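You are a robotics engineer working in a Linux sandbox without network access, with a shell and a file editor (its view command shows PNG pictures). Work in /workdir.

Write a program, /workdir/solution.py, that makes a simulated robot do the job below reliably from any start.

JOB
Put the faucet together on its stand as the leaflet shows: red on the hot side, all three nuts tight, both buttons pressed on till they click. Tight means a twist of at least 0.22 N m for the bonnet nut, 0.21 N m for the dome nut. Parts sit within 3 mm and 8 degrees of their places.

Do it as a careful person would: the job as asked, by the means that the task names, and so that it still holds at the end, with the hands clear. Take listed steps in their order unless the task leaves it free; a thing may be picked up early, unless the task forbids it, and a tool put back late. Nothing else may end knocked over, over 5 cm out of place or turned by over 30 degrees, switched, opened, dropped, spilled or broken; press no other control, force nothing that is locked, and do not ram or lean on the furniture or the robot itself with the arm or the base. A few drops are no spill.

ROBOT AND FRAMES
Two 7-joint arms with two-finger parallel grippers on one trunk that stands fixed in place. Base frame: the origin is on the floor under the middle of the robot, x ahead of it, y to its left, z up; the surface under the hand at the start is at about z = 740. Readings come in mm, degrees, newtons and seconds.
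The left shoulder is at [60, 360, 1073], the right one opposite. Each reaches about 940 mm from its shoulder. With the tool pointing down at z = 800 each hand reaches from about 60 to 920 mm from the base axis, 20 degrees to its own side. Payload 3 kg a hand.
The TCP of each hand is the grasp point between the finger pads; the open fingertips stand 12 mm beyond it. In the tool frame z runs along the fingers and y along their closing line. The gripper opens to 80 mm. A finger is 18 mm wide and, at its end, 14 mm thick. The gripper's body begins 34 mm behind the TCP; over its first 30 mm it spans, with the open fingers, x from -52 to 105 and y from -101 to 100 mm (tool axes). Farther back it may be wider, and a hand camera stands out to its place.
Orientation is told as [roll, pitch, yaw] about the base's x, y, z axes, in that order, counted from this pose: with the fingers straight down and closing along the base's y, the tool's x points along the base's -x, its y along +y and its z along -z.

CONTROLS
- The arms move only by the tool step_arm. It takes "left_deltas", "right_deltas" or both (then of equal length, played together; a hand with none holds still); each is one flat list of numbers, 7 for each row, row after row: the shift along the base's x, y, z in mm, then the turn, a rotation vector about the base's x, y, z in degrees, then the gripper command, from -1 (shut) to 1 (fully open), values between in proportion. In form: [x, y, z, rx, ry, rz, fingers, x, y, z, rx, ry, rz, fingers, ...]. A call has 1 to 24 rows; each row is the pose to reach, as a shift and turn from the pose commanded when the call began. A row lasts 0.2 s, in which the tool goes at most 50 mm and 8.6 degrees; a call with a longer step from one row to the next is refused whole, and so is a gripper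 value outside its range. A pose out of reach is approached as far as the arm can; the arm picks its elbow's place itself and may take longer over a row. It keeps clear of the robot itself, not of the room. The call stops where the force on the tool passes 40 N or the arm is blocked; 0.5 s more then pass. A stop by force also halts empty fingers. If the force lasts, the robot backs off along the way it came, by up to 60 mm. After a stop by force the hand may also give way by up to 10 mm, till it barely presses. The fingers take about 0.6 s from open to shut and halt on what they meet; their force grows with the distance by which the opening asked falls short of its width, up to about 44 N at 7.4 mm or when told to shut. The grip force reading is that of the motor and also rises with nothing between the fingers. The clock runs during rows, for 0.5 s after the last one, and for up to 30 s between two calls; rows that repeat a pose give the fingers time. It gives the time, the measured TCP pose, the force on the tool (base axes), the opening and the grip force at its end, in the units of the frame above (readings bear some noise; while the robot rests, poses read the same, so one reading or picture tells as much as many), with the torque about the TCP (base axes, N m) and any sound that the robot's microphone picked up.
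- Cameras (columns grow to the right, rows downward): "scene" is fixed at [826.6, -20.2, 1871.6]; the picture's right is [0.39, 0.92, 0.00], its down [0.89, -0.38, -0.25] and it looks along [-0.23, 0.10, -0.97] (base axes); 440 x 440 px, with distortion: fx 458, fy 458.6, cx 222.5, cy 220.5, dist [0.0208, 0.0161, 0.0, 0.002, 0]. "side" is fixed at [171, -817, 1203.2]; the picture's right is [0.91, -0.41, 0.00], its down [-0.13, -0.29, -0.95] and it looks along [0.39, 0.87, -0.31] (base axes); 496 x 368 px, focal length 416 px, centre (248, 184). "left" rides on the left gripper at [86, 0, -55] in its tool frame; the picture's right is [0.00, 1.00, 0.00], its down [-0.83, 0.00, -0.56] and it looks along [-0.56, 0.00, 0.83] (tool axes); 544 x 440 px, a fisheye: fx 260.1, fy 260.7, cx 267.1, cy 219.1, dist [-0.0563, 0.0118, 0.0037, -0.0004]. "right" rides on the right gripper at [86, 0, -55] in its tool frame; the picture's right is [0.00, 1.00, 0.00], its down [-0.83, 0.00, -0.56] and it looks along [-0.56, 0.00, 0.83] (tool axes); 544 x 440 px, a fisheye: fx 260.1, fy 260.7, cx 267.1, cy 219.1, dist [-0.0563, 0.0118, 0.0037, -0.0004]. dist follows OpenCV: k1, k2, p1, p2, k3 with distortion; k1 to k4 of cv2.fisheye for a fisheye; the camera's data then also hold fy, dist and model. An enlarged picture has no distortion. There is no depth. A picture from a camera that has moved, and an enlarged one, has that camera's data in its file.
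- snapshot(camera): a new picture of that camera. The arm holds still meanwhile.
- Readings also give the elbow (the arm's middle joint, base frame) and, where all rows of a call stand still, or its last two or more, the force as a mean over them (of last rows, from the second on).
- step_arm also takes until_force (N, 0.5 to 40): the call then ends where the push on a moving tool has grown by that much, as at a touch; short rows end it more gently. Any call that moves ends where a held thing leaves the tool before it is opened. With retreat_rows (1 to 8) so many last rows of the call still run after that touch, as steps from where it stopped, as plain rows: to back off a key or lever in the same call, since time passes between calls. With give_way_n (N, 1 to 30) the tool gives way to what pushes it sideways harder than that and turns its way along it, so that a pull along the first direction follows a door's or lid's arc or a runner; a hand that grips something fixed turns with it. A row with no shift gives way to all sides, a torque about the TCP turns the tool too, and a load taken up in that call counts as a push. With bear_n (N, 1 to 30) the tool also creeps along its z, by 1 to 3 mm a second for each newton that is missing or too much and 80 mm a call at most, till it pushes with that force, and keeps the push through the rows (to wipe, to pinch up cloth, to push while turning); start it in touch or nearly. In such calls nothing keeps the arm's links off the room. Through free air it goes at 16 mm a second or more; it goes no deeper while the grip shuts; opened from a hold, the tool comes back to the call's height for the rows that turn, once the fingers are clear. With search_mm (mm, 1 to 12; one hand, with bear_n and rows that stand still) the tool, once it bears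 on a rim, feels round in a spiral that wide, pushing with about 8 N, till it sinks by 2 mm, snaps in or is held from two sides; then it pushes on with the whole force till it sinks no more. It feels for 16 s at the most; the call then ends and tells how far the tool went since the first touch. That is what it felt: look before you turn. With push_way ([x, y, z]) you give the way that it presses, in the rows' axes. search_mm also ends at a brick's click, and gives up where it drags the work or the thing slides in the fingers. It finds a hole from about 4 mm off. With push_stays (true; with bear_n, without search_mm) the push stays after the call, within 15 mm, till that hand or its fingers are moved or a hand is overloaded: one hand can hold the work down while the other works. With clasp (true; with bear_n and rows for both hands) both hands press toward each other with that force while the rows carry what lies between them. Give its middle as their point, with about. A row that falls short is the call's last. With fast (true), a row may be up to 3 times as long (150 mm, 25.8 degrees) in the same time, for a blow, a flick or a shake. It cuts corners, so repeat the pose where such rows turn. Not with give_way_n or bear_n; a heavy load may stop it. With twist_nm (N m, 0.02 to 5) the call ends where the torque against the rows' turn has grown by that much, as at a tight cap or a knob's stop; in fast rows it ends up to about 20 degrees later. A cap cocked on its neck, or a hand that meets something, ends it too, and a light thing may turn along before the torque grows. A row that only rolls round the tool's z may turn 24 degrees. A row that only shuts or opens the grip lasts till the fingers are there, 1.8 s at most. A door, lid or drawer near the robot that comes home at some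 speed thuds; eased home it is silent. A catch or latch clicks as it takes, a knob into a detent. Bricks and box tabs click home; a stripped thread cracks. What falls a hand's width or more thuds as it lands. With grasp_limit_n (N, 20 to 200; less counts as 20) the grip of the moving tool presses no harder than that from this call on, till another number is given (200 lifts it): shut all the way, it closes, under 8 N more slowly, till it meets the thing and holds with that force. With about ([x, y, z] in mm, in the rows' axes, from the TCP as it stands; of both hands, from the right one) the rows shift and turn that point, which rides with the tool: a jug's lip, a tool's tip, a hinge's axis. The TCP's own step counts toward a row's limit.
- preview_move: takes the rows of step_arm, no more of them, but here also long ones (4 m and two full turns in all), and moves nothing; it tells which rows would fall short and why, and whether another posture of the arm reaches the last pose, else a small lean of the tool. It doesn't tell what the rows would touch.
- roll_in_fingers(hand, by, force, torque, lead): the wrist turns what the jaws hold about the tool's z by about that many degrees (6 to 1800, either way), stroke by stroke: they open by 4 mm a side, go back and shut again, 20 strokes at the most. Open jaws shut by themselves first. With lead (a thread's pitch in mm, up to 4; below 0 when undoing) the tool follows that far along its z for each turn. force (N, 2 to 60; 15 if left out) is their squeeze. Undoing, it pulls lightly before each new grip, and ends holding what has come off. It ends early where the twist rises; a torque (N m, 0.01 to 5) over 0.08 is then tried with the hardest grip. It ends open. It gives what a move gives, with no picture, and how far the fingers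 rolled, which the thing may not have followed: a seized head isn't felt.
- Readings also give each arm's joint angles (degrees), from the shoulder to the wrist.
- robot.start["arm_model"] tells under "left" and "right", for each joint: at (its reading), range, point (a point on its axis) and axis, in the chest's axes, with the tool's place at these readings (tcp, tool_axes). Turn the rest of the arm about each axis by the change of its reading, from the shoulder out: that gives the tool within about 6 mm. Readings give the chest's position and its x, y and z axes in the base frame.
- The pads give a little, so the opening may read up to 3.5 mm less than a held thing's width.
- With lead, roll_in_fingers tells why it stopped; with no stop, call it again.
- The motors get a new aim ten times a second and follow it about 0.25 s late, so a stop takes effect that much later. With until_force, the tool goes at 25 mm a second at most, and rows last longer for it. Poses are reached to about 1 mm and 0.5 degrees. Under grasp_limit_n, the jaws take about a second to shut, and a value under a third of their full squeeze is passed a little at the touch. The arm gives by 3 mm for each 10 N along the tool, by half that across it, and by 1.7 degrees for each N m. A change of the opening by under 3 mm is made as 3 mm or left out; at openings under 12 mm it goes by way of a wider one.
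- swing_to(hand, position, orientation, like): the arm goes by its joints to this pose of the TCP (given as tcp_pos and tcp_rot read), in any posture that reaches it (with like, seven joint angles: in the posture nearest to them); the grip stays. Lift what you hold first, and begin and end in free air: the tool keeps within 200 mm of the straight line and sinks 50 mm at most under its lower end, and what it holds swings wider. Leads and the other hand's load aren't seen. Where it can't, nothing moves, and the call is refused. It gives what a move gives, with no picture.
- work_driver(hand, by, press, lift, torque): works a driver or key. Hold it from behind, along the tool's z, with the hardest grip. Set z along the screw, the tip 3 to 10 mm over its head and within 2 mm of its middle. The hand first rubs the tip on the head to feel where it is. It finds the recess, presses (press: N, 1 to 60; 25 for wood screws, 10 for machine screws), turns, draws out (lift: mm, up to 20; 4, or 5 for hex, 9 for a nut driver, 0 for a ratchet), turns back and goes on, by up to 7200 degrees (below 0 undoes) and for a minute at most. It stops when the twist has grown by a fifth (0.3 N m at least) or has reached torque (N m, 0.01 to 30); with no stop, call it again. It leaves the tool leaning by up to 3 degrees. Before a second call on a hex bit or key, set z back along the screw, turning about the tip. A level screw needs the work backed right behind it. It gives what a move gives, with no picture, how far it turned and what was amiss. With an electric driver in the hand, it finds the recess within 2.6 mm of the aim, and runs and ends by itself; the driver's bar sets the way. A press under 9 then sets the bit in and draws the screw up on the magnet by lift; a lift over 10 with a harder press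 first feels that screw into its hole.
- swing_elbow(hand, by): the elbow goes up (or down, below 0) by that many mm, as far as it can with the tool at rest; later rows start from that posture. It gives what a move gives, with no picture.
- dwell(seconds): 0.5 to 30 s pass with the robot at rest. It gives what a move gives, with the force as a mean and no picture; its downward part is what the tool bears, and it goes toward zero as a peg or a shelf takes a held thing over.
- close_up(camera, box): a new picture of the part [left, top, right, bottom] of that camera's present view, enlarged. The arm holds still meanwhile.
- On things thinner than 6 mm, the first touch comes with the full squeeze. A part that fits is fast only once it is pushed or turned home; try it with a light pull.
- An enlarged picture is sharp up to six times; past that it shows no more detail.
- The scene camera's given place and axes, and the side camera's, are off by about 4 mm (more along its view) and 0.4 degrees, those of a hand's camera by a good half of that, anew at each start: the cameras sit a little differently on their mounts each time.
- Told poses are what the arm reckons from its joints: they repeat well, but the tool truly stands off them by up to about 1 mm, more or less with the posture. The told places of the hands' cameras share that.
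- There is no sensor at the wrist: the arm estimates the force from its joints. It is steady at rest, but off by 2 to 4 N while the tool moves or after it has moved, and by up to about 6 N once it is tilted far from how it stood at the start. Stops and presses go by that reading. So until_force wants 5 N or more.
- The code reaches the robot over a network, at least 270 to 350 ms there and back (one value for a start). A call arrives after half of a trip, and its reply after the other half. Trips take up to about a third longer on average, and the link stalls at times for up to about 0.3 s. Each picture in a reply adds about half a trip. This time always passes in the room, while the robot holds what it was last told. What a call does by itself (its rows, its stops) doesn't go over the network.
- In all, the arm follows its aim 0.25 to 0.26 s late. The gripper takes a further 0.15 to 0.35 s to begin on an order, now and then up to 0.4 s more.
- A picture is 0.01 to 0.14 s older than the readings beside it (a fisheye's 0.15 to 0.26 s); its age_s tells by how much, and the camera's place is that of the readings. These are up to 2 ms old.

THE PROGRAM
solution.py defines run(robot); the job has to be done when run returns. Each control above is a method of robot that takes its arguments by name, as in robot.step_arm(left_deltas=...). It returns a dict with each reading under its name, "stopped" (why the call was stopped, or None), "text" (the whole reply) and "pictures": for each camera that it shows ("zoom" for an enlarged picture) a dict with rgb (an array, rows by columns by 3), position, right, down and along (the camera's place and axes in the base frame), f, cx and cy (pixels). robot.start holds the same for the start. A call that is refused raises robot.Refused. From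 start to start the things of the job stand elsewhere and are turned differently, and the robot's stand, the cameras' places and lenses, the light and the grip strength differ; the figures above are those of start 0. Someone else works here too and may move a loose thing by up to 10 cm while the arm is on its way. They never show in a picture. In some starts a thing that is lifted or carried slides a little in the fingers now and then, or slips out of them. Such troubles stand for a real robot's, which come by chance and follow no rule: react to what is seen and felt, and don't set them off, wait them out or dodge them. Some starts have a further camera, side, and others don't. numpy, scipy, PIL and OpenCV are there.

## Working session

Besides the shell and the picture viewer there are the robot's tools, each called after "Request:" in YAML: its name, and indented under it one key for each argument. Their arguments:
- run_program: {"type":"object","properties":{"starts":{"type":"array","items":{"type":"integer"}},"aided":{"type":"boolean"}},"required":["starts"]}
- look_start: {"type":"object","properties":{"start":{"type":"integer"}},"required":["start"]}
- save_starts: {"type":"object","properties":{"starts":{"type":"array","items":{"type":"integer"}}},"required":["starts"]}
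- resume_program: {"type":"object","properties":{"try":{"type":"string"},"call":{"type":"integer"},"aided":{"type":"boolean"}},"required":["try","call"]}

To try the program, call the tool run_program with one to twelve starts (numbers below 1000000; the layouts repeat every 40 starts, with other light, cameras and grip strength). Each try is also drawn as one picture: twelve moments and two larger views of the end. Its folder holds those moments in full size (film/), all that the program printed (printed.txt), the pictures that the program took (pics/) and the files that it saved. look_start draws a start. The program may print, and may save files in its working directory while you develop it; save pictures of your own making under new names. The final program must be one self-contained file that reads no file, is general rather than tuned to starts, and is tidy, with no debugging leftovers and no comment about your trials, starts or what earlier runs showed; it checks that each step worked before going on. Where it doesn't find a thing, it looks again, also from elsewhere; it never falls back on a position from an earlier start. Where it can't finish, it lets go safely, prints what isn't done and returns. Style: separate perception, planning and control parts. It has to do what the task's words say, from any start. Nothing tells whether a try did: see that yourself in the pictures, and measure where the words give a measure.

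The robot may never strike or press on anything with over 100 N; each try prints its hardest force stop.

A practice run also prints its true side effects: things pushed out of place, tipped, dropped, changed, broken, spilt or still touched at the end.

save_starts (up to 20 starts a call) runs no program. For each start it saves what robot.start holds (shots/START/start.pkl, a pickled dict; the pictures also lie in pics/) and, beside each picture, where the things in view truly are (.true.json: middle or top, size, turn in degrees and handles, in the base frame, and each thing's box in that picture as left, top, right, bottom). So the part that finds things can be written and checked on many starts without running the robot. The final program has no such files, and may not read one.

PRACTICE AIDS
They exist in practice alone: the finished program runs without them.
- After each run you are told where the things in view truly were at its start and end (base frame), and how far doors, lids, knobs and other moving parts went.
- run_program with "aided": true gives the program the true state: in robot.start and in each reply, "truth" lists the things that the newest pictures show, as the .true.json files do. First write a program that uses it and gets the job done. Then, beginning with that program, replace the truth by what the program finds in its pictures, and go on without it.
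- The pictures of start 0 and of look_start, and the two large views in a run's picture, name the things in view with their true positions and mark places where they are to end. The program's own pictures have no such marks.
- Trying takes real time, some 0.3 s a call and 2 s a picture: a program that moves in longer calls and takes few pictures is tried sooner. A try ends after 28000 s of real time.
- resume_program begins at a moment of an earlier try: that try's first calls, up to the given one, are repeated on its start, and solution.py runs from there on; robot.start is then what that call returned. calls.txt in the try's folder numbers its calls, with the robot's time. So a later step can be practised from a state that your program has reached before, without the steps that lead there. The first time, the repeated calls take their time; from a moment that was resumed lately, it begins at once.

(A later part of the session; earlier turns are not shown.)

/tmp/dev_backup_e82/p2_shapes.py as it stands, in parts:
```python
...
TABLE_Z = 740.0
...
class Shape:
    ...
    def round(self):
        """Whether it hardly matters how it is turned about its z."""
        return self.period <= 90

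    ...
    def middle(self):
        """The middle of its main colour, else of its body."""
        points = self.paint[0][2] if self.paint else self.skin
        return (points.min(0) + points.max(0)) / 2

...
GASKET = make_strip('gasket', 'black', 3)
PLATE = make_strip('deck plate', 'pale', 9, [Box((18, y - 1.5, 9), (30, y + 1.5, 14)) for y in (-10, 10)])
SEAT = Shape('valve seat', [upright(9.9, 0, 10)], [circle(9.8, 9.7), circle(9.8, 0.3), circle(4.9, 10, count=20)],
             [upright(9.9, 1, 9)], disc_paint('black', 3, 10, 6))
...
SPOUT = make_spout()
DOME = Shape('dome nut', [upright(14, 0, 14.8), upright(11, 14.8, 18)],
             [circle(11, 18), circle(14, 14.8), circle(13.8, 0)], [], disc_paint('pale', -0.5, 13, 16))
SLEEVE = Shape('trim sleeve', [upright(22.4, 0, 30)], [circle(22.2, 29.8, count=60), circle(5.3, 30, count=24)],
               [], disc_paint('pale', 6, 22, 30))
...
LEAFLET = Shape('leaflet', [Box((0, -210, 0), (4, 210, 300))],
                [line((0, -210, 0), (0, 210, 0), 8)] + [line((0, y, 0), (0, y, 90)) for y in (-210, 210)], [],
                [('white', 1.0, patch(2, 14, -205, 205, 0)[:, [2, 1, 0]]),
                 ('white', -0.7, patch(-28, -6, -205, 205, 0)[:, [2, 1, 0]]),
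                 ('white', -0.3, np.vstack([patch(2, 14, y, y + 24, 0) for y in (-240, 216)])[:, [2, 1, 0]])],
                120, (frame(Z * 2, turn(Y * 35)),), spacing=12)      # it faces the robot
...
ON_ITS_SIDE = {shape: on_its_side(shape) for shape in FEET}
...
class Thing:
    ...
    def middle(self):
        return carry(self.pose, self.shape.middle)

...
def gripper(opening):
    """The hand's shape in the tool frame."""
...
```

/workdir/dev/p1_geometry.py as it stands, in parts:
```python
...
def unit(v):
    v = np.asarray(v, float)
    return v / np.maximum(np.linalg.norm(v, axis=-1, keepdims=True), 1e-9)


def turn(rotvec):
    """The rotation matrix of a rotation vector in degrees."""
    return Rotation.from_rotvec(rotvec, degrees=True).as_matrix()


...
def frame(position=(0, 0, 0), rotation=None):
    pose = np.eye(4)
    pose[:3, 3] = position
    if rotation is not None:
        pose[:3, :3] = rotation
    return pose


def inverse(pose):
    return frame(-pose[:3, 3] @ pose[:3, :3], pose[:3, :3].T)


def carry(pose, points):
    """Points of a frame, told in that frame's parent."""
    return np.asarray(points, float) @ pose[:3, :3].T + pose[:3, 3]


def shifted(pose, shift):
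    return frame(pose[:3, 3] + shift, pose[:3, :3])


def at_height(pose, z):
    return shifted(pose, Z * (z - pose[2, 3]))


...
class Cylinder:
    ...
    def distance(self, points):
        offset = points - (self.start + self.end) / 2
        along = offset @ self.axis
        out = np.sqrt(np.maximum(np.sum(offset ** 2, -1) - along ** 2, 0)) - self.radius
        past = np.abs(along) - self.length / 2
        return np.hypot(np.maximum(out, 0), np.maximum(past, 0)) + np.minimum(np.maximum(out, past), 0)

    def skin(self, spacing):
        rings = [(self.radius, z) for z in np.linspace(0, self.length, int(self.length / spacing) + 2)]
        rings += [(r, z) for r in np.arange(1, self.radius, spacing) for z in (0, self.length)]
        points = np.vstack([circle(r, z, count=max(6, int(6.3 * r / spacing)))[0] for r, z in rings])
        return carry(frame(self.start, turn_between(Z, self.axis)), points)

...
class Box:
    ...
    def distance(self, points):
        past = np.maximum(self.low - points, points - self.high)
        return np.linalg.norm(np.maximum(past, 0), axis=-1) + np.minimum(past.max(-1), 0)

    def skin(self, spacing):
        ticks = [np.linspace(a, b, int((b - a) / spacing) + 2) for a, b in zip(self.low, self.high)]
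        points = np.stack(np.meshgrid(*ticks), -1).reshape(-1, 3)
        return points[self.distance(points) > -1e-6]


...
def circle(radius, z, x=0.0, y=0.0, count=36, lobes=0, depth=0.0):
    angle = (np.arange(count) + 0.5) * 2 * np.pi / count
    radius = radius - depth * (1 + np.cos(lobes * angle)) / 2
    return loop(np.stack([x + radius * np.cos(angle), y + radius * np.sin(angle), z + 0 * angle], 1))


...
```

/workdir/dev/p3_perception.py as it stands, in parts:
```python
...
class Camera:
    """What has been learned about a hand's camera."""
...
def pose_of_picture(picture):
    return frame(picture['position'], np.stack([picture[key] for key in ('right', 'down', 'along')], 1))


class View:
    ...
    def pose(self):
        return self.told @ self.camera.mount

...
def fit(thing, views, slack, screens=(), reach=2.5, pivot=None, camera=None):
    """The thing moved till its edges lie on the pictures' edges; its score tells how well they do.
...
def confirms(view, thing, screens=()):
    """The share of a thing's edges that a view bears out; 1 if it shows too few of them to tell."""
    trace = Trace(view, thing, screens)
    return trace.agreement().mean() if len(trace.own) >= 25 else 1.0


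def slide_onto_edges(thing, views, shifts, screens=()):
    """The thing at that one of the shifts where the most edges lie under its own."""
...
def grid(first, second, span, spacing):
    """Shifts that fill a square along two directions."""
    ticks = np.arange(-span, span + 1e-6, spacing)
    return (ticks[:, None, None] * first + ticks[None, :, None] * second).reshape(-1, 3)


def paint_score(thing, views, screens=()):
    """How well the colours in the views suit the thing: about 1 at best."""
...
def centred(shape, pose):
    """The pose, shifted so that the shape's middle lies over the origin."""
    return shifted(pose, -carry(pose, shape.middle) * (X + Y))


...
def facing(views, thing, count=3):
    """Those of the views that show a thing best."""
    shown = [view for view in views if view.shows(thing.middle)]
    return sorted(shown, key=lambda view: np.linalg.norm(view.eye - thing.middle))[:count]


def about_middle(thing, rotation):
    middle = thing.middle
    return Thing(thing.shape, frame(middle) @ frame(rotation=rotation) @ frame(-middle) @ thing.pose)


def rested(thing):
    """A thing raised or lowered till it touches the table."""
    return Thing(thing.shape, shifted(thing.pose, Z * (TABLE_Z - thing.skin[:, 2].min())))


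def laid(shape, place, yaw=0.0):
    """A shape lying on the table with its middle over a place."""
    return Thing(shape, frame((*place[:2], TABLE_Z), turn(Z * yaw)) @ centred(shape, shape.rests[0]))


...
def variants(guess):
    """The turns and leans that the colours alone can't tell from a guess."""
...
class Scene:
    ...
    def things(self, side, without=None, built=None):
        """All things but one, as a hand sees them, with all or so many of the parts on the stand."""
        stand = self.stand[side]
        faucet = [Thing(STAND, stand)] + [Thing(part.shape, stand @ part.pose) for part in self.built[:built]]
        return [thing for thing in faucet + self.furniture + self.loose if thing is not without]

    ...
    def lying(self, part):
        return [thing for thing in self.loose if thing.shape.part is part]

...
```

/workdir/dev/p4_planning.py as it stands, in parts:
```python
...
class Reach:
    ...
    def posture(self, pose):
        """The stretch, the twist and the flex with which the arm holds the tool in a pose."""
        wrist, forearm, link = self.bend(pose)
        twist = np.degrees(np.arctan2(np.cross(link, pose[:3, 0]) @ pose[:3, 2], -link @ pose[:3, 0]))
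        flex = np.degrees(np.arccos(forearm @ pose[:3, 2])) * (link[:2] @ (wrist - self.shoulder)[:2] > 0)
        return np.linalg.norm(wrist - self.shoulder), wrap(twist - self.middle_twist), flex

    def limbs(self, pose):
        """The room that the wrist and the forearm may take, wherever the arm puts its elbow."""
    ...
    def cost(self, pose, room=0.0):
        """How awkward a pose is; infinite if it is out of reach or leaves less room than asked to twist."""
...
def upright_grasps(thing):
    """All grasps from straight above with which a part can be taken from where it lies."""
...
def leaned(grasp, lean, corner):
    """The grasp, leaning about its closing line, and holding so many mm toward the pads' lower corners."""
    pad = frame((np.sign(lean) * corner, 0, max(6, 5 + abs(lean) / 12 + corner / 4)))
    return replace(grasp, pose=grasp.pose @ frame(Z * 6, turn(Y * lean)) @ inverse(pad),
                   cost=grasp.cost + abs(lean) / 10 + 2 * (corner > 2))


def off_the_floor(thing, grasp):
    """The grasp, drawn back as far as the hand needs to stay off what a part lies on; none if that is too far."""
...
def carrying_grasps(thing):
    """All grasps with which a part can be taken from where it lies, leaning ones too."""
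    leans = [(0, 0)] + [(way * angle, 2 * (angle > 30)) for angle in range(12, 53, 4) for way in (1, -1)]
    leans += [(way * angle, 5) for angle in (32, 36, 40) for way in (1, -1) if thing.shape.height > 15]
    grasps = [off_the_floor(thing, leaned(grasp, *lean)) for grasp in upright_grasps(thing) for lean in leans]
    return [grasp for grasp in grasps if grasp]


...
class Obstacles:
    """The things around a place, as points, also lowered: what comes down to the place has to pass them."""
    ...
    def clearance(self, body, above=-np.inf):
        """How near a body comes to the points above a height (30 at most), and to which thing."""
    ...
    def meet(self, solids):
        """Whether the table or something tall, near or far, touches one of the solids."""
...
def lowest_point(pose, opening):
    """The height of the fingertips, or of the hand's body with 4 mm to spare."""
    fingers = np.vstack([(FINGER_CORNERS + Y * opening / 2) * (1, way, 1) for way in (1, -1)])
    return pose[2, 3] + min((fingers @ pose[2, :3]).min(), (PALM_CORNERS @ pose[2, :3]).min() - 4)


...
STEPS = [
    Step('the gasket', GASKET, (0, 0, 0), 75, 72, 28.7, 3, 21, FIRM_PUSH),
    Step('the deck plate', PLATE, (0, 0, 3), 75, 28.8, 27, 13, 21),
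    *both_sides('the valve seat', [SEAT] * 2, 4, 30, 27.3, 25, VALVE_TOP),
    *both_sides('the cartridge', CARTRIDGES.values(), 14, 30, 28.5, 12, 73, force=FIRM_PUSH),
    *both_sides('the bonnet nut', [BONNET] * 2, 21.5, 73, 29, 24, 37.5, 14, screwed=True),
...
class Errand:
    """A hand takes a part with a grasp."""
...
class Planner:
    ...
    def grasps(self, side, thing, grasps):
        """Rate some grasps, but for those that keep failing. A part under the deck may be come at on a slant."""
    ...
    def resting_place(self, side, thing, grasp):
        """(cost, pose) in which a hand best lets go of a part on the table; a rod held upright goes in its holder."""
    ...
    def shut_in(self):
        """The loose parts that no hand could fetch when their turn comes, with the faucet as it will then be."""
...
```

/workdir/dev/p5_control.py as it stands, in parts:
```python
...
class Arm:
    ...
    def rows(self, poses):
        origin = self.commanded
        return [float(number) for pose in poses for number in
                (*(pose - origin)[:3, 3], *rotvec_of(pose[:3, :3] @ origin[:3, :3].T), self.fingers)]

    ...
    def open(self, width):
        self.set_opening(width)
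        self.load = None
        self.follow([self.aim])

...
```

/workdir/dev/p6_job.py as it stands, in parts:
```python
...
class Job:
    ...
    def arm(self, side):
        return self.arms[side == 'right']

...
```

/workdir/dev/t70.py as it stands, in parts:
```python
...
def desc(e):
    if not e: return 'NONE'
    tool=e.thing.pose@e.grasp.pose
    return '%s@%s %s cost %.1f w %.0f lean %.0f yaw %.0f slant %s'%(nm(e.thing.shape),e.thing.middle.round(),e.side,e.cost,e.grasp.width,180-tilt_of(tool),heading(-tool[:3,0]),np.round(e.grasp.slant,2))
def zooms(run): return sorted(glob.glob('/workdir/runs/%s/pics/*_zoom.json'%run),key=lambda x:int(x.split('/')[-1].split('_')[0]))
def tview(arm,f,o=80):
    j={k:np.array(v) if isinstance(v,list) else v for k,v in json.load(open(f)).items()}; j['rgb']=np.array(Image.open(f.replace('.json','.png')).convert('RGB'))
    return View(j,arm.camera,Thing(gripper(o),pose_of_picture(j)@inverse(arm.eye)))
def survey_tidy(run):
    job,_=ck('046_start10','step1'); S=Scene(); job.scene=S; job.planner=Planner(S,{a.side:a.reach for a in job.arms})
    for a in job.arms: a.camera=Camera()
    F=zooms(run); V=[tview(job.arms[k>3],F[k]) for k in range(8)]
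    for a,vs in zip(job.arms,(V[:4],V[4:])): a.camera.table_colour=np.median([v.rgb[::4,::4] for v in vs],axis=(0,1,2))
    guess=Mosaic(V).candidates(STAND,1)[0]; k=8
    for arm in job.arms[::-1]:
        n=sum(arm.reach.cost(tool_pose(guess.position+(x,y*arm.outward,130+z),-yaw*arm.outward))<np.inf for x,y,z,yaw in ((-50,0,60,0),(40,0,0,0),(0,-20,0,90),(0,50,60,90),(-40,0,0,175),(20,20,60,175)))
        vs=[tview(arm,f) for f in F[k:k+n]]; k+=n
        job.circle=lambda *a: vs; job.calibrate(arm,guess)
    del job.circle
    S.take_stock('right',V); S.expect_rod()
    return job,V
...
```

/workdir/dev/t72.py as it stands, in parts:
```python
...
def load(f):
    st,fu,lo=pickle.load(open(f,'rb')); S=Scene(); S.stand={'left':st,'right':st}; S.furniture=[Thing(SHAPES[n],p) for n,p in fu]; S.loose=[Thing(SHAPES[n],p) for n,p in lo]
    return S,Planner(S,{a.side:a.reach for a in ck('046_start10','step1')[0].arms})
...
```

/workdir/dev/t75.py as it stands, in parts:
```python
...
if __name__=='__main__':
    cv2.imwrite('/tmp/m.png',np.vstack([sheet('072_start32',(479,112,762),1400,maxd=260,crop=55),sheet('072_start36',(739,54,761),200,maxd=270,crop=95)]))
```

View /tmp/m.png

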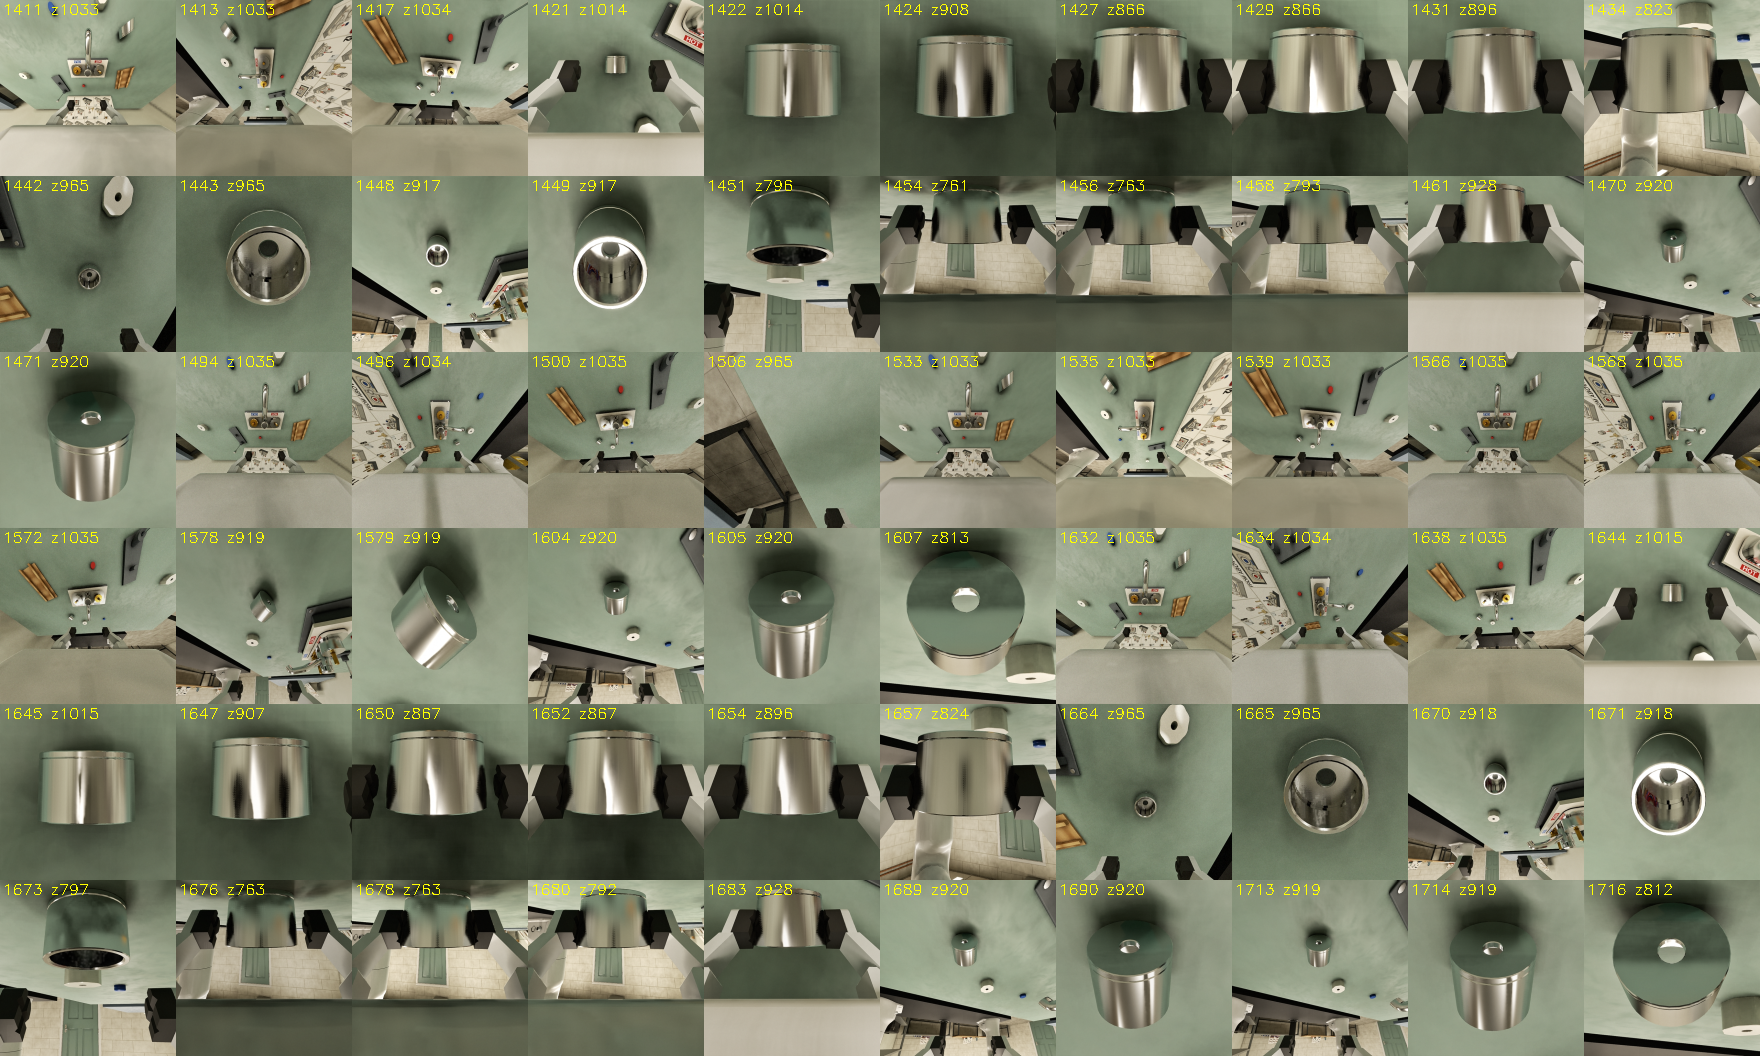

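```bash
cd /workdir/dev; export OMP_NUM_THREADS=1; cat /tmp/o33.txt; cat > t91.py <<'E'
from t70 import *
job,_=ck('046_start10','step1'); arm=job.arms[1]; arm.camera=Camera()
run='072_start32'; F={int(os.path.basename(f).split('_')[0]):f for f in zooms(run)}
vs=[tview(arm,F[k]) for k in sorted(F)[4:8]]; arm.camera.table_colour=np.median([v.rgb[::4,::4] for v in vs],axis=(0,1,2))
sh=ON_ITS_SIDE[SLEEVE]
def test(ks,sh):
    V=[tview(arm,F[k],57) for k in ks]
    j=json.load(open(F[ks[0]])); p=np.array(j['position']); a=np.array(j['along'])+np.array(j['right'])*(272-j['cx'])/j['f']*0; w=Image.open(F[ks[0]].replace('.json','.png')).size
    a=np.array(j['along'])+np.array(j['right'])*(w[0]/2-j['cx'])/j['f']+np.array(j['down'])*(w[1]/2-j['cy'])/j['f']
    c=p+a*(762-p[2])/a[2]
    slid=sorted([slide_onto_edges(g,V,grid(X,Y,6,1.2)) for g in variants(laid(sh,c))],key=lambda t:-t.score)
    b=fit(slid[0],V,[4,4,0,0,0,6],(),2.5); f=fit(about_middle(b,turn(Z*180)),V,[4,4,0,0,0,6],(),2.5)
    cam=np.array(j['down'])[:2]
    print(ks,*['[%s toward-down %+.0f edge %.2f last %.2f paint %.2f]'%(t.middle.round(),unit(cam)@t.pose[:2,2],t.score,confirms(V[-1],t),paint_score(t,V)) for t in (b,f)])
for z in (None,26.3,27):
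    s2=sh if z is None else replace(sh,edges=sh.edges+[circle(22.4,z,count=60)])
    print(z)
    for ks in ([1422],[1422,1424],[1471],[1579],[1605],[1605,1607],[1645],[1645,1647],[1690],[1714,1716]): test(ks,s2)
E
timeout 100 python t91.py 2>&1 | cut -c1-200; grep -n "def circle" -A14 p1_geometry.py; sed -n 150,200p p3_perception.py
```

```text
None
[1422] [[483. 105. 762.] toward-down +1 edge 0.65 last 0.64 paint 0.74] [[483. 105. 762.] toward-down -1 edge 0.59 last 0.59 paint 0.71]
[1422, 1424] [[483. 105. 762.] toward-down +1 edge 0.66 last 0.68 paint 0.72] [[483. 105. 762.] toward-down -1 edge 0.61 last 0.60 paint 0.70]
[1471] [[487. 108. 762.] toward-down -1 edge 0.89 last 0.89 paint 0.21] [[487. 108. 762.] toward-down +1 edge 0.60 last 0.60 paint 0.26]
[1579] [[483. 109. 762.] toward-down -1 edge 0.89 last 0.89 paint 0.32] [[483. 109. 762.] toward-down +1 edge 0.61 last 0.61 paint 0.29]
[1605] [[487. 109. 762.] toward-down -1 edge 0.89 last 0.89 paint 0.20] [[487. 109. 762.] toward-down +1 edge 0.59 last 0.59 paint 0.26]
[1605, 1607] [[487. 109. 762.] toward-down -1 edge 0.83 last 0.85 paint 0.05] [[487. 108. 762.] toward-down +1 edge 0.54 last 0.53 paint 0.04]
[1645] [[483. 105. 762.] toward-down +1 edge 0.66 last 0.66 paint 0.72] [[483. 104. 762.] toward-down -1 edge 0.57 last 0.57 paint 0.71]
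[1645, 1647] [[483. 105. 762.] toward-down +1 edge 0.62 last 0.58 paint 0.72] [[482. 105. 762.] toward-down -1 edge 0.60 last 0.58 paint 0.72]
[1690] [[483. 116. 762.] toward-down -1 edge 0.87 last 0.87 paint 0.20] [[483. 116. 762.] toward-down +1 edge 0.57 last 0.57 paint 0.24]
[1714, 1716] [[483. 117. 762.] toward-down -1 edge 0.72 last 0.61 paint 0.04] [[483. 117. 762.] toward-down +1 edge 0.48 last 0.41 paint 0.03]
26.3
[1422] [[483. 105. 762.] toward-down +1 edge 0.54 last 0.53 paint 0.74] [[483. 105. 762.] toward-down -1 edge 0.56 last 0.56 paint 0.71]
[1422, 1424] [[483. 106. 762.] toward-down -1 edge 0.62 last 0.68 paint 0.70] [[483. 105. 762.] toward-down +1 edge 0.54 last 0.57 paint 0.72]
[1471] [[487. 108. 762.] toward-down -1 edge 0.88 last 0.88 paint 0.20] [[487. 108. 762.] toward-down +1 edge 0.56 last 0.56 paint 0.26]
[1579] [[483. 109. 762.] toward-down -1 edge 0.87 last 0.87 paint 0.32] [[483. 109. 762.] toward-down +1 edge 0.56 last 0.56 paint 0.29]
[1605] [[487. 109. 762.] toward-down -1 edge 0.88 last 0.88 paint 0.20] [[487. 109. 762.] toward-down +1 edge 0.55 last 0.55 paint 0.26]
[1605, 1607] [[487. 109. 762.] toward-down -1 edge 0.82 last 0.84 paint 0.05] [[487. 108. 762.] toward-down +1 edge 0.52 last 0.52 paint 0.05]
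[1645] [[482. 105. 762.] toward-down -1 edge 0.58 last 0.58 paint 0.73] [[483. 104. 762.] toward-down +1 edge 0.52 last 0.52 paint 0.74]
[1645, 1647] [[483. 105. 762.] toward-down -1 edge 0.59 last 0.65 paint 0.72] [[483. 105. 762.] toward-down +1 edge 0.52 last 0.53 paint 0.72]
[1690] [[486. 118. 762.] toward-down -1 edge 0.38 last 0.38 paint 0.13] [[483. 116. 762.] toward-down +1 edge 0.54 last 0.54 paint 0.24]
[1714, 1716] [[483. 117. 762.] toward-down -1 edge 0.69 last 0.59 paint 0.04] [[483. 117. 762.] toward-down +1 edge 0.49 last 0.46 paint 0.03]
27
[1422] [[482. 105. 762.] toward-down -1 edge 0.68 last 0.68 paint 0.72] [[483. 105. 762.] toward-down +1 edge 0.53 last 0.53 paint 0.74]
[1422, 1424] [[483. 105. 762.] toward-down -1 edge 0.67 last 0.66 paint 0.70] [[483. 105. 762.] toward-down +1 edge 0.54 last 0.58 paint 0.72]
[1471] [[487. 108. 762.] toward-down -1 edge 0.87 last 0.87 paint 0.20] [[487. 108. 762.] toward-down +1 edge 0.56 last 0.56 paint 0.26]
[1579] [[483. 109. 762.] toward-down -1 edge 0.89 last 0.89 paint 0.32] [[483. 109. 762.] toward-down +1 edge 0.56 last 0.56 paint 0.29]
[1605] [[487. 109. 762.] toward-down -1 edge 0.87 last 0.87 paint 0.20] [[487. 109. 762.] toward-down +1 edge 0.57 last 0.57 paint 0.26]
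[1605, 1607] [[487. 109. 762.] toward-down -1 edge 0.82 last 0.85 paint 0.05] [[487. 108. 762.] toward-down +1 edge 0.53 last 0.53 paint 0.05]
[1645] [[482. 105. 762.] toward-down -1 edge 0.67 last 0.67 paint 0.73] [[483. 104. 762.] toward-down +1 edge 0.52 last 0.52 paint 0.75]
[1645, 1647] [[482. 105. 762.] toward-down -1 edge 0.65 last 0.63 paint 0.72] [[483. 105. 762.] toward-down +1 edge 0.53 last 0.53 paint 0.72]
[1690] [[486. 118. 762.] toward-down -1 edge 0.41 last 0.41 paint 0.15] [[483. 116. 762.] toward-down +1 edge 0.55 last 0.55 paint 0.25]
[1714, 1716] [[483. 117. 762.] toward-down -1 edge 0.70 last 0.61 paint 0.04] [[483. 117. 762.] toward-down +1 edge 0.49 last 0.45 paint 0.03]
157:def circle(radius, z, x=0.0, y=0.0, count=36, lobes=0, depth=0.0):
158-    angle = (np.arange(count) + 0.5) * 2 * np.pi / count
159-    radius = radius - depth * (1 + np.cos(lobes * angle)) / 2
160-    return loop(np.stack([x + radius * np.cos(angle), y + radius * np.sin(angle), z + 0 * angle], 1))
161-
162-
163-def rectangle(x0, x1, y0, y1, z, spacing=4.0, corner=0.0):
164-    return [line((x0 + corner, y, z), (x1 - corner, y, z), spacing) for y in (y0, y1)] + \
165-           [line((x, y0 + corner, z), (x, y1 - corner, z), spacing) for x in (x0, x1)]
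166-
167-
168-def patch(x0, x1, y0, y1, z, spacing=3.0):
169-    """Points that fill a level rectangle."""
170-    xs, ys = np.meshgrid(np.arange(x0 + 1, x1, spacing), np.arange(y0 + 1, y1, spacing))
171-    return np.stack([xs.ravel(), ys.ravel(), np.full(xs.size, float(z))], 1)
        camera = self.view.pose[:3, :3]
        slant = np.sum(self.normals * (self.pixels - self.view.centre), 1) / self.view.focal
        self.pull = np.column_stack([self.normals, -slant]) @ camera.T

    def measure(self, reach):
        """How far (mm) across each edge the picture's own edge lies, and whether there is one."""
        span = max(2.0, reach / np.median(self.scale))
        steps = np.arange(-np.ceil(span) - 1.5, np.ceil(span) + 1.6, 0.5)
        across = self.pixels[:, None] + self.normals[:, None] * steps[None, :, None]
        profile = sum(sample(self.view.smooth, across + k * self.along[:, None]) for k in (-2, -1, 0, 1, 2)) / 5
        slope = np.linalg.norm(profile[:, 2:] - profile[:, :-2], axis=2) / np.sqrt(3)
        before, middle, after = slope[:, :-2], slope[:, 1:-1], slope[:, 2:]
        steps = steps[2:-2]
        peaks = np.sqrt(middle) * (middle >= np.maximum(before, after)) * np.exp(-0.5 * (steps / span) ** 2)
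        pick = np.arange(len(peaks)), peaks.argmax(1)
        bend = np.minimum(before[pick] - 2 * middle[pick] + after[pick], -1e-6)
        offset = steps[pick[1]] + 0.25 * (before[pick] - after[pick]) / bend
        return offset * self.scale, (peaks[pick] > 0) & (middle[pick] > EDGE_CONTRAST)

    def agreement(self):
        """For each point, how well an edge of the picture lies on it: 0 to 1."""
        offset, found = self.measure(0.8)
        return found * np.exp(-0.5 * (offset / np.maximum(0.35, 0.6 * self.scale)) ** 2)

    def support(self, shifts):
        """The summed strength of the picture's edges under the trace, for each shift of the thing."""
        pixels = self.view.project(self.points + shifts[:, None])[0]
        slope = sum(sample(image, pixels) * self.normals[:, k, None] for k, image in enumerate(self.view.slopes))
        return np.tanh(np.linalg.norm(slope, axis=2) / 8).sum(1)


def traces_of(thing, views, screens=()):
    return [trace for trace in (Trace(view, thing, screens) for view in views) if len(trace.own) >= 8]


def small_move(change):
    return frame(change[:3], turn(change[3:]))


def levers(pull, arms, axes):
    return np.hstack([pull @ axes, np.radians(np.cross(arms, pull)) @ axes])


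def fit(thing, views, slack, screens=(), reach=2.5, pivot=None, camera=None):
    """The thing moved till its edges lie on the pictures' edges; its score tells how well they do.

    slack is how far it may plausibly be off: three shifts and three turns in the pivot's frame.
    Given a camera (the one that took the views), its mount is fitted along with the thing.
    """
    slack = np.maximum(np.concatenate([slack, [2.5, 2.5, 2.5, 0.3, 0.3, 0.3] if camera else []]), 1e-3)
    change, result = np.zeros(len(slack)), Thing(thing.shape, thing.pose)
```

```bash
cd /workdir/dev; export OMP_NUM_THREADS=1; cat /tmp/o33.txt; cat > t92.py <<'E'
from t70 import *
job,_=ck('046_start10','step1')
for a in job.arms: a.camera=Camera()
run='072_start36'; F=zooms(run); V=[tview(job.arms[k>3],F[k]) for k in range(8)]
for a,vs in zip(job.arms,(V[:4],V[4:])): a.camera.table_colour=np.median([v.rgb[::4,::4] for v in vs],axis=(0,1,2))
p=np.array([739,54,770.]); W=[]
for f in F[8:]:
    j=json.load(open(f)); k=int(os.path.basename(f).split('_')[0]); j={a:np.array(b) if isinstance(b,list) else b for a,b in j.items()}
    q=carry(inverse(pose_of_picture(j)),p); u=np.array([j['cx'],j['cy']])+j['f']*q[:2]/q[2]
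    if k>150 and q[2]>0 and np.all((u>130)&(u<414)) and np.linalg.norm(q)<330 and j['f']*70/q[2]>100: W.append((k,f,np.linalg.norm(q)))
print([(w[0],round(w[2])) for w in W])
W=[tview(job.arms[0],w[1],30) for w in W[:6]]
best=[]
for yaw in range(0,360,10):
    t=rested(Thing(SPOUT,frame((739,54,740),turn(Z*yaw))@centred(SPOUT,frame(rotation=turn(Y*-20)))))
    best.append(slide_onto_edges(t,facing(V,t,4),grid(X,Y,30,2)))
best.sort(key=lambda t:-t.score)
for t in best[:3]:
    t=fit(t,facing(V,t,4)+W,[4,4,4,5,5,5],(),4); t=fit(t,facing(V,t,4)+W,[4,4,4,5,5,5],(),2.5)
    print(t,t.pose[2].round(3),'lowest',t.skin[:,2].min(),[round(carry(t.pose,s.skin(2))[:,2].min(),1) for s in SPOUT.solids])
E
timeout 100 python t92.py 2>&1 | cut -c1-250; grep -n "LEAN_MARGIN =" p3_perception.py; grep -n "SPOUT" p5_control.py p3_perception.py
```

```text
072_start33 [676.  50. 790.] -0.03507765866068233 []
   leaflet [958.  16. 748.] 0.81
   rack [804. 233. 748.] 0.78
   rod holder [ 731. -172.  750.] 0.57
   gasket [762. 251. 760.] 0.69
   handle [ 686. -265.  764.] 0.8
   red cartridge [741.  96. 756.] 0.73
   handle [ 622. -374.  764.] 0.72
   bonnet nut [789. 391. 756.] 0.63
   trim sleeve [512.  25. 770.] 0.61
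   red button [ 854. -343.  749.] 0.6
   trim sleeve [ 875. -194.  770.] 0.6
   dome nut [856.  -5. 756.] 0.57
   blue button [576. -66. 749.] 0.56
   bonnet nut [665. 280. 756.] 0.55
   deck plate [561. 154. 749.] 0.55
   blue cartridge [655. 370. 756.] 0.53
   valve seat [840.  43. 746.] 0.51
   valve seat [645. 222. 746.] 0.46
   spout [ 480. -175.  763.] 0.45
   lift rod [ 783. -157.  810.] 0.0
  shift deck plate@[561. 154. 749.] right cost 2.8 w 55 lean 0 yaw 103 slant 0.0
  shift valve seat@[840.  43. 746.] left cost 6.9 w 20 lean 20 yaw -45 slant 0.0
  shift red button@[ 854. -343.  749.] right cost 4.3 w 22 lean 20 yaw 22 slant 0.0
  shift trim sleeve@[ 875. -194.  770.] right cost 6.2 w 45 lean 16 yaw 15 slant 0.0
  fetch spout@[ 480. -175.  763.] left cost 8.3 w 20 lean 10 yaw -144 slant 0.0
STUCK the dome nut
[(279, 231), (280, 230), (282, 143), (320, 226), (321, 226), (323, 141), (881, 226), (882, 226), (885, 139), (922, 231), (923, 231), (927, 230), (928, 230), (930, 144), (966, 240), (1051, 249), (1087, 240), (1128, 227), (1129, 227), (1131, 140)]
spout@[726.2   5.3 744.9] y-106.4 t18.9 s0.34 [  0.32   0.03   0.95 744.85] lowest 740.0085552098051 [np.float64(740.0), np.float64(749.5), np.float64(758.6), np.float64(757.2), np.float64(745.1)]
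spout@[725.2   5.9 745.6] y-104.4 t23.1 s0.50 [  0.38  -0.1    0.92 745.57] lowest 739.1056236637968 [np.float64(739.7), np.float64(751.0), np.float64(757.8), np.float64(751.2), np.float64(739.1)]
spout@[725.1   6.  745.7] y-119.9 t23.2 s0.37 [  0.39   0.     0.92 745.72] lowest 738.2494351379331 [np.float64(739.8), np.float64(751.4), np.float64(757.8), np.float64(750.1), np.float64(738.3)]
3:LEAN_MARGIN = 0.04, 0.12
p3_perception.py:401:    yaws = (0, -3, 3) if shape is SPOUT or shape.period < 360 else (0, -3, 3, 180, 177, 183)
p3_perception.py:410:    if shape is SPOUT:
p3_perception.py:423:    level = [4, 4, 1.0 * (close > 1 and shape is not SPOUT), 0, 0, 6 if shape.period else 0]
p3_perception.py:432:        if not fits or leaning.score > fits[0].score + LEAN_MARGIN[shape is SPOUT]:
```

```bash
cd /workdir/dev; export OMP_NUM_THREADS=1; cat > t93.py <<'E'
from t72 import *
S,P=load('/tmp/s33.pkl'); S.built=[s.part for s in STEPS[:4]]; sp=S.lying(DOME)[0]
S.loose=[t for t in S.loose if t.shape not in (GASKET,PLATE,SEAT)]
print([nm(t.shape) for t in P.shut_in()])
ob=Obstacles(S.things('right',sp),sp.position)
for side in ('left','right'):
    R=P.reaches[side]; rows=[]
    G=carrying_grasps(sp); r,b=P.grasps(side,sp,G); print(side,len(G),len(r),{nm(x.shape) for x in b})
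    for g in r[:3]: print(desc(Errand(g.cost,side,sp,g)),P.resting_place(side,sp,g)[0])
    for k,g0 in enumerate(upright_grasps(sp)):
        for lean in range(-52,53,4):
            g=leaned(g0,lean,2*(abs(lean)>30)); tool=sp.pose@g.pose
            rise=max(0,TABLE_Z+2.5-lowest_point(tool,g.opening))
            tool=shifted(tool,Z*rise)
            post=R.posture(tool); hi=R.posture(at_height(tool,928))
            if max(post[0],hi[0])<735 and abs(post[1])<152:
                c,b=ob.clearance(Thing(gripper(g.width+5),tool))
                rows.append((k*7.5,lean,round(rise,1),np.round(post).tolist(),round(hi[0]),round(c,1),b and nm(b.shape),ob.meet(R.limbs(tool)),round(R.cost(tool),1)))
    print(side,len(rows))
    for r in sorted([r for r in rows if r[5]>-2 and r[2]<6],key=lambda r:r[3][0]+100*r[7])[:22]: print(*r)
E
timeout 100 python t93.py 2>&1 | cut -c1-250; grep -n "def crowding" -A5 p4_planning.py
```

```text
['red button', 'trim sleeve', 'dome nut']
left 912 0 {'stand'}
left 166
307.5 -28 2.3 [727.0, 11.0, 65.0] 708 12.3 red cartridge False inf
315.0 -24 2.2 [731.0, 21.0, 67.0] 713 9.6 red cartridge False inf
300.0 -28 2.3 [732.0, 2.0, 68.0] 714 18.8 stand False inf
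307.5 -24 2.2 [734.0, 12.0, 69.0] 717 14.2 red cartridge False inf
150.0 44 3.7 [699.0, -146.0, 27.0] 664 7.6 stand True 7.2
157.5 44 3.7 [699.0, -130.0, 26.0] 663 -1.0 stand True 6.4
150.0 40 3.5 [701.0, -145.0, 33.0] 670 16.8 stand True 6.6
157.5 40 3.5 [701.0, -131.0, 32.0] 669 12.7 stand True 5.9
172.5 44 3.7 [701.0, -101.0, 32.0] 668 2.9 stand True 4.8
180.0 48 3.8 [701.0, -84.0, 33.0] 667 4.2 stand True 4.6
165.0 40 3.5 [702.0, -117.0, 34.0] 671 11.0 stand True 5.1
172.5 40 3.5 [704.0, -105.0, 37.0] 674 15.5 stand True 4.4
180.0 44 3.7 [704.0, -90.0, 37.0] 672 13.3 stand True 4.3
150.0 36 3.3 [705.0, -144.0, 39.0] 677 22.7 stand True 6.1
157.5 36 3.3 [705.0, -131.0, 39.0] 677 26.2 stand True 5.4
165.0 36 3.3 [706.0, -119.0, 40.0] 678 25.0 stand True 4.7
187.5 48 3.8 [706.0, -75.0, 40.0] 674 5.3 stand True 4.1
180.0 40 3.5 [707.0, -94.0, 42.0] 679 22.0 stand True 4.2
172.5 36 3.3 [708.0, -108.0, 43.0] 681 28.3 stand True 4.3
187.5 44 3.7 [709.0, -81.0, 44.0] 679 13.3 red cartridge True 4.2
157.5 32 3.1 [710.0, -132.0, 46.0] 686 30.0 None True 5.6
150.0 32 3.1 [711.0, -143.0, 47.0] 686 28.4 stand True 6.2
right 912 0 {'stand'}
right 187
37.5 -28 2.3 [716.0, -27.0, 56.0] 695 20.8 stand False inf
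45.0 -28 2.3 [719.0, -18.0, 60.0] 699 20.3 rod holder False inf
52.5 -28 2.3 [723.0, -10.0, 65.0] 704 7.7 rod holder False inf
37.5 -24 2.2 [724.0, -29.0, 66.0] 706 24.7 stand False inf
217.5 24 2.2 [724.0, 151.0, 66.0] 706 30.0 None False inf
45.0 -24 2.2 [727.0, -20.0, 67.0] 709 22.5 rod holder False inf
60.0 -28 2.3 [729.0, -2.0, 68.0] 710 6.4 rod holder False inf
52.5 -24 2.2 [730.0, -12.0, 69.0] 714 11.2 rod holder False inf
30.0 -20 2.1 [732.0, -38.0, 70.0] 716 13.5 stand False inf
210.0 20 2.1 [732.0, 142.0, 70.0] 716 30.0 None False inf
37.5 -20 2.1 [733.0, -30.0, 71.0] 718 30.0 None False inf
217.5 20 2.1 [733.0, 150.0, 71.0] 718 30.0 None False inf
195.0 48 3.8 [694.0, 112.0, 21.0] 655 7.0 stand True inf
202.5 48 3.8 [694.0, 131.0, 20.0] 654 9.5 stand True inf
210.0 48 3.8 [694.0, 150.0, 20.0] 655 5.0 stand True inf
187.5 48 3.8 [695.0, 96.0, 25.0] 658 5.3 stand True 5.2
195.0 44 3.7 [695.0, 116.0, 27.0] 660 15.3 stand True 5.4
202.5 44 3.7 [695.0, 132.0, 25.0] 659 14.5 lift rod True 6.4
210.0 44 3.7 [695.0, 148.0, 26.0] 659 10.9 stand True 7.2
180.0 48 3.8 [697.0, 84.0, 31.0] 663 4.2 stand True 4.6
187.5 44 3.7 [697.0, 101.0, 30.0] 663 13.3 red cartridge True 4.8
202.5 40 3.5 [697.0, 132.0, 31.0] 665 19.0 lift rod True 5.9
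275:def crowding(clearance):
276-    return np.inf if clearance < 1.5 else 4 * ramp(-clearance, -12, -1.5) ** 2
277-
278-
279-def corners_of(solids):
280-    return np.vstack([np.stack(np.meshgrid(*np.transpose(solid.bounds)), -1).reshape(-1, 3) for solid in solids])
```

```bash
cd /workdir/dev; export OMP_NUM_THREADS=1; cat > t94.py <<'E'
from t72 import *
S,P=load('/tmp/s33.pkl'); S.built=[s.part for s in STEPS[:4]]; sp=S.lying(DOME)[0]
S.loose=[t for t in S.loose if t.shape not in (GASKET,PLATE,SEAT)]
T=S.things('right',sp); ob=Obstacles(T,sp.position)
for side in ('left','right'):
    R=P.reaches[side]; rows=[]
    for k,g0 in enumerate(upright_grasps(sp)):
        for lean in range(-52,53,4):
          for corner in (2*(abs(lean)>30),5):
            g=off_the_floor(sp,leaned(g0,lean,corner))
            if not g: continue
            tool=sp.pose@g.pose
            post=R.posture(tool)
            if post[0]<719 and abs(post[1])<152 and post[2]>22:
                c,b=ob.clearance(Thing(gripper(g.width+5),tool))
                if c<0: continue
                L=R.limbs(tool); m={}
                for t in T:
                    sk=t.skin[t.skin[:,2]>765]
                    if len(sk) and t.shape is not LEAFLET:
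                        d=[s.distance(sk).min() for s in L]
                        if min(d)<6: m[nm(t.shape)]=(round(min(d)),int(np.argmin(d)),round(min(d[5:10])))
                rows.append((k*7.5,lean,corner,np.round(post).tolist(),round(c,1),b and nm(b.shape),m))
    print(side,len(rows))
    for r in sorted(rows,key=lambda r:-min([v[0] for k,v in r[6].items() if k=='stand']+[6])+r[3][0]/3)[:24]: print(*r)
E
timeout 200 python t94.py 2>&1 | cut -c1-250
```

```text
left 49
315.0 -28 5 [719.0, 19.0, 60.0] 2.5 red cartridge {'stand': (-4, 5, -4)}
322.5 -28 5 [716.0, 28.0, 55.0] 2.3 red cartridge {'stand': (-11, 5, -11)}
150.0 28 5 [715.0, -142.0, 54.0] 30.0 None {'stand': (-16, 5, -16)}
172.5 28 5 [718.0, -113.0, 57.0] 30.0 None {'stand': (-17, 10, -17)}
150.0 40 5 [699.0, -145.0, 32.0] 13.9 stand {'stand': (-24, 0, -24), 'gasket': (4, 1, 4), 'deck plate': (-5, 1, -5), 'valve seat': (1, 0, 2)}
157.5 28 5 [714.0, -132.0, 53.0] 30.0 None {'stand': (-19, 10, -18)}
165.0 28 5 [715.0, -122.0, 54.0] 30.0 None {'stand': (-19, 10, -19)}
195.0 40 5 [718.0, -79.0, 57.0] 19.5 lift rod {'stand': (-19, 5, -19)}
150.0 40 2 [702.0, -145.0, 33.0] 15.9 stand {'stand': (-25, 0, -25), 'gasket': (3, 1, 4), 'deck plate': (-6, 1, -5), 'valve seat': (1, 0, 2)}
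150.0 36 5 [703.0, -144.0, 38.0] 19.6 stand {'stand': (-25, 0, -24)}
150.0 32 5 [708.0, -143.0, 45.0] 25.1 stand {'stand': (-24, 0, -21)}
150.0 44 2 [700.0, -146.0, 27.0] 6.8 stand {'stand': (-27, 0, -27), 'gasket': (-12, 1, -12), 'deck plate': (-20, 1, -19), 'valve seat': (-12, 0, -12)}
157.5 40 5 [699.0, -131.0, 32.0] 9.7 stand {'stand': (-28, 10, -28), 'deck plate': (2, 11, 2), 'valve seat': (5, 10, 5)}
150.0 36 2 [706.0, -144.0, 39.0] 21.8 stand {'stand': (-26, 0, -24)}
150.0 32 2 [711.0, -143.0, 47.0] 27.6 stand {'stand': (-25, 0, -21)}
180.0 32 5 [715.0, -101.0, 53.0] 30.0 None {'stand': (-24, 10, -23)}
187.5 36 5 [715.0, -89.0, 53.0] 20.7 red cartridge {'stand': (-24, 0, -24)}
180.0 32 2 [717.0, -102.0, 55.0] 30.0 None {'stand': (-24, 10, -23)}
157.5 36 5 [703.0, -131.0, 38.0] 23.1 stand {'stand': (-29, 0, -28)}
195.0 44 2 [716.0, -75.0, 53.0] 14.3 stand {'stand': (-25, 10, -24), 'deck plate': (3, 0, 6), 'valve seat': (3, 0, 6)}
157.5 40 2 [702.0, -131.0, 32.0] 11.7 stand {'stand': (-30, 0, -29), 'deck plate': (2, 1, 2), 'valve seat': (5, 0, 5)}
187.5 36 2 [717.0, -90.0, 54.0] 22.7 red cartridge {'stand': (-25, 0, -25)}
165.0 40 5 [700.0, -117.0, 33.0] 7.9 stand {'stand': (-31, 0, -31), 'deck plate': (1, 10, 1)}
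157.5 32 5 [708.0, -132.0, 45.0] 30.0 None {'stand': (-29, 0, -27)}
right 65
210.0 40 5 [695.0, 147.0, 31.0] 13.8 stand {'stand': (1, 1, 1)}
37.5 -28 5 [712.0, -27.0, 53.0] 17.5 stand {'stand': (5, 6, 5)}
45.0 -28 5 [715.0, -17.0, 57.0] 17.6 rod holder {}
202.5 36 5 [699.0, 132.0, 37.0] 21.1 lift rod {'stand': (0, 1, 0)}
210.0 40 2 [698.0, 146.0, 32.0] 15.7 stand {'stand': (-1, 1, -1)}
210.0 36 5 [699.0, 145.0, 37.0] 19.0 stand {'stand': (-2, 1, -2)}
37.5 -28 0 [717.0, -27.0, 56.0] 20.3 stand {'stand': (3, 6, 3)}
202.5 36 2 [701.0, 132.0, 37.0] 23.8 lift rod {'stand': (-3, 11, -3)}
210.0 36 2 [702.0, 145.0, 38.0] 21.2 stand {'stand': (-3, 11, -3)}
202.5 40 5 [695.0, 132.0, 30.0] 17.0 lift rod {'stand': (-6, 1, -6), 'deck plate': (-1, 11, 0)}
195.0 36 5 [699.0, 120.0, 38.0] 20.9 lift rod {'stand': (-5, 11, -5)}
210.0 44 2 [696.0, 148.0, 26.0] 9.9 stand {'stand': (-6, 11, -6), 'deck plate': (-3, 11, -2)}
210.0 32 5 [704.0, 144.0, 44.0] 24.0 stand {'stand': (-4, 11, -3)}
30.0 -24 5 [718.0, -38.0, 61.0] 12.1 stand {'stand': (0, 6, 0)}
210.0 24 5 [718.0, 142.0, 61.0] 30.0 None {'stand': (0, 6, 0)}
202.5 32 5 [704.0, 133.0, 43.0] 26.6 lift rod {'stand': (-6, 11, -5)}
202.5 40 2 [698.0, 132.0, 31.0] 19.3 lift rod {'stand': (-8, 1, -8), 'deck plate': (-1, 11, -1)}
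210.0 32 2 [707.0, 144.0, 45.0] 26.3 stand {'stand': (-5, 11, -4)}
30.0 -28 5 [711.0, -37.0, 51.0] 9.3 stand {'stand': (-4, 11, -3)}
195.0 32 5 [705.0, 121.0, 44.0] 23.3 lift rod {'stand': (-6, 11, -5)}
195.0 36 2 [702.0, 120.0, 39.0] 21.9 lift rod {'stand': (-7, 1, -7), 'deck plate': (5, 1, 5)}
210.0 28 5 [711.0, 143.0, 51.0] 28.7 stand {'stand': (-4, 11, -3)}
187.5 36 5 [702.0, 108.0, 40.0] 20.7 red cartridge {'stand': (-8, 11, -8), 'deck plate': (2, 1, 2)}
195.0 40 5 [696.0, 118.0, 32.0] 19.5 lift rod {'stand': (-10, 1, -10), 'gasket': (2, 11, 3), 'deck plate': (-6, 11, -6), 'valve seat': (3, 1, 3)}
```

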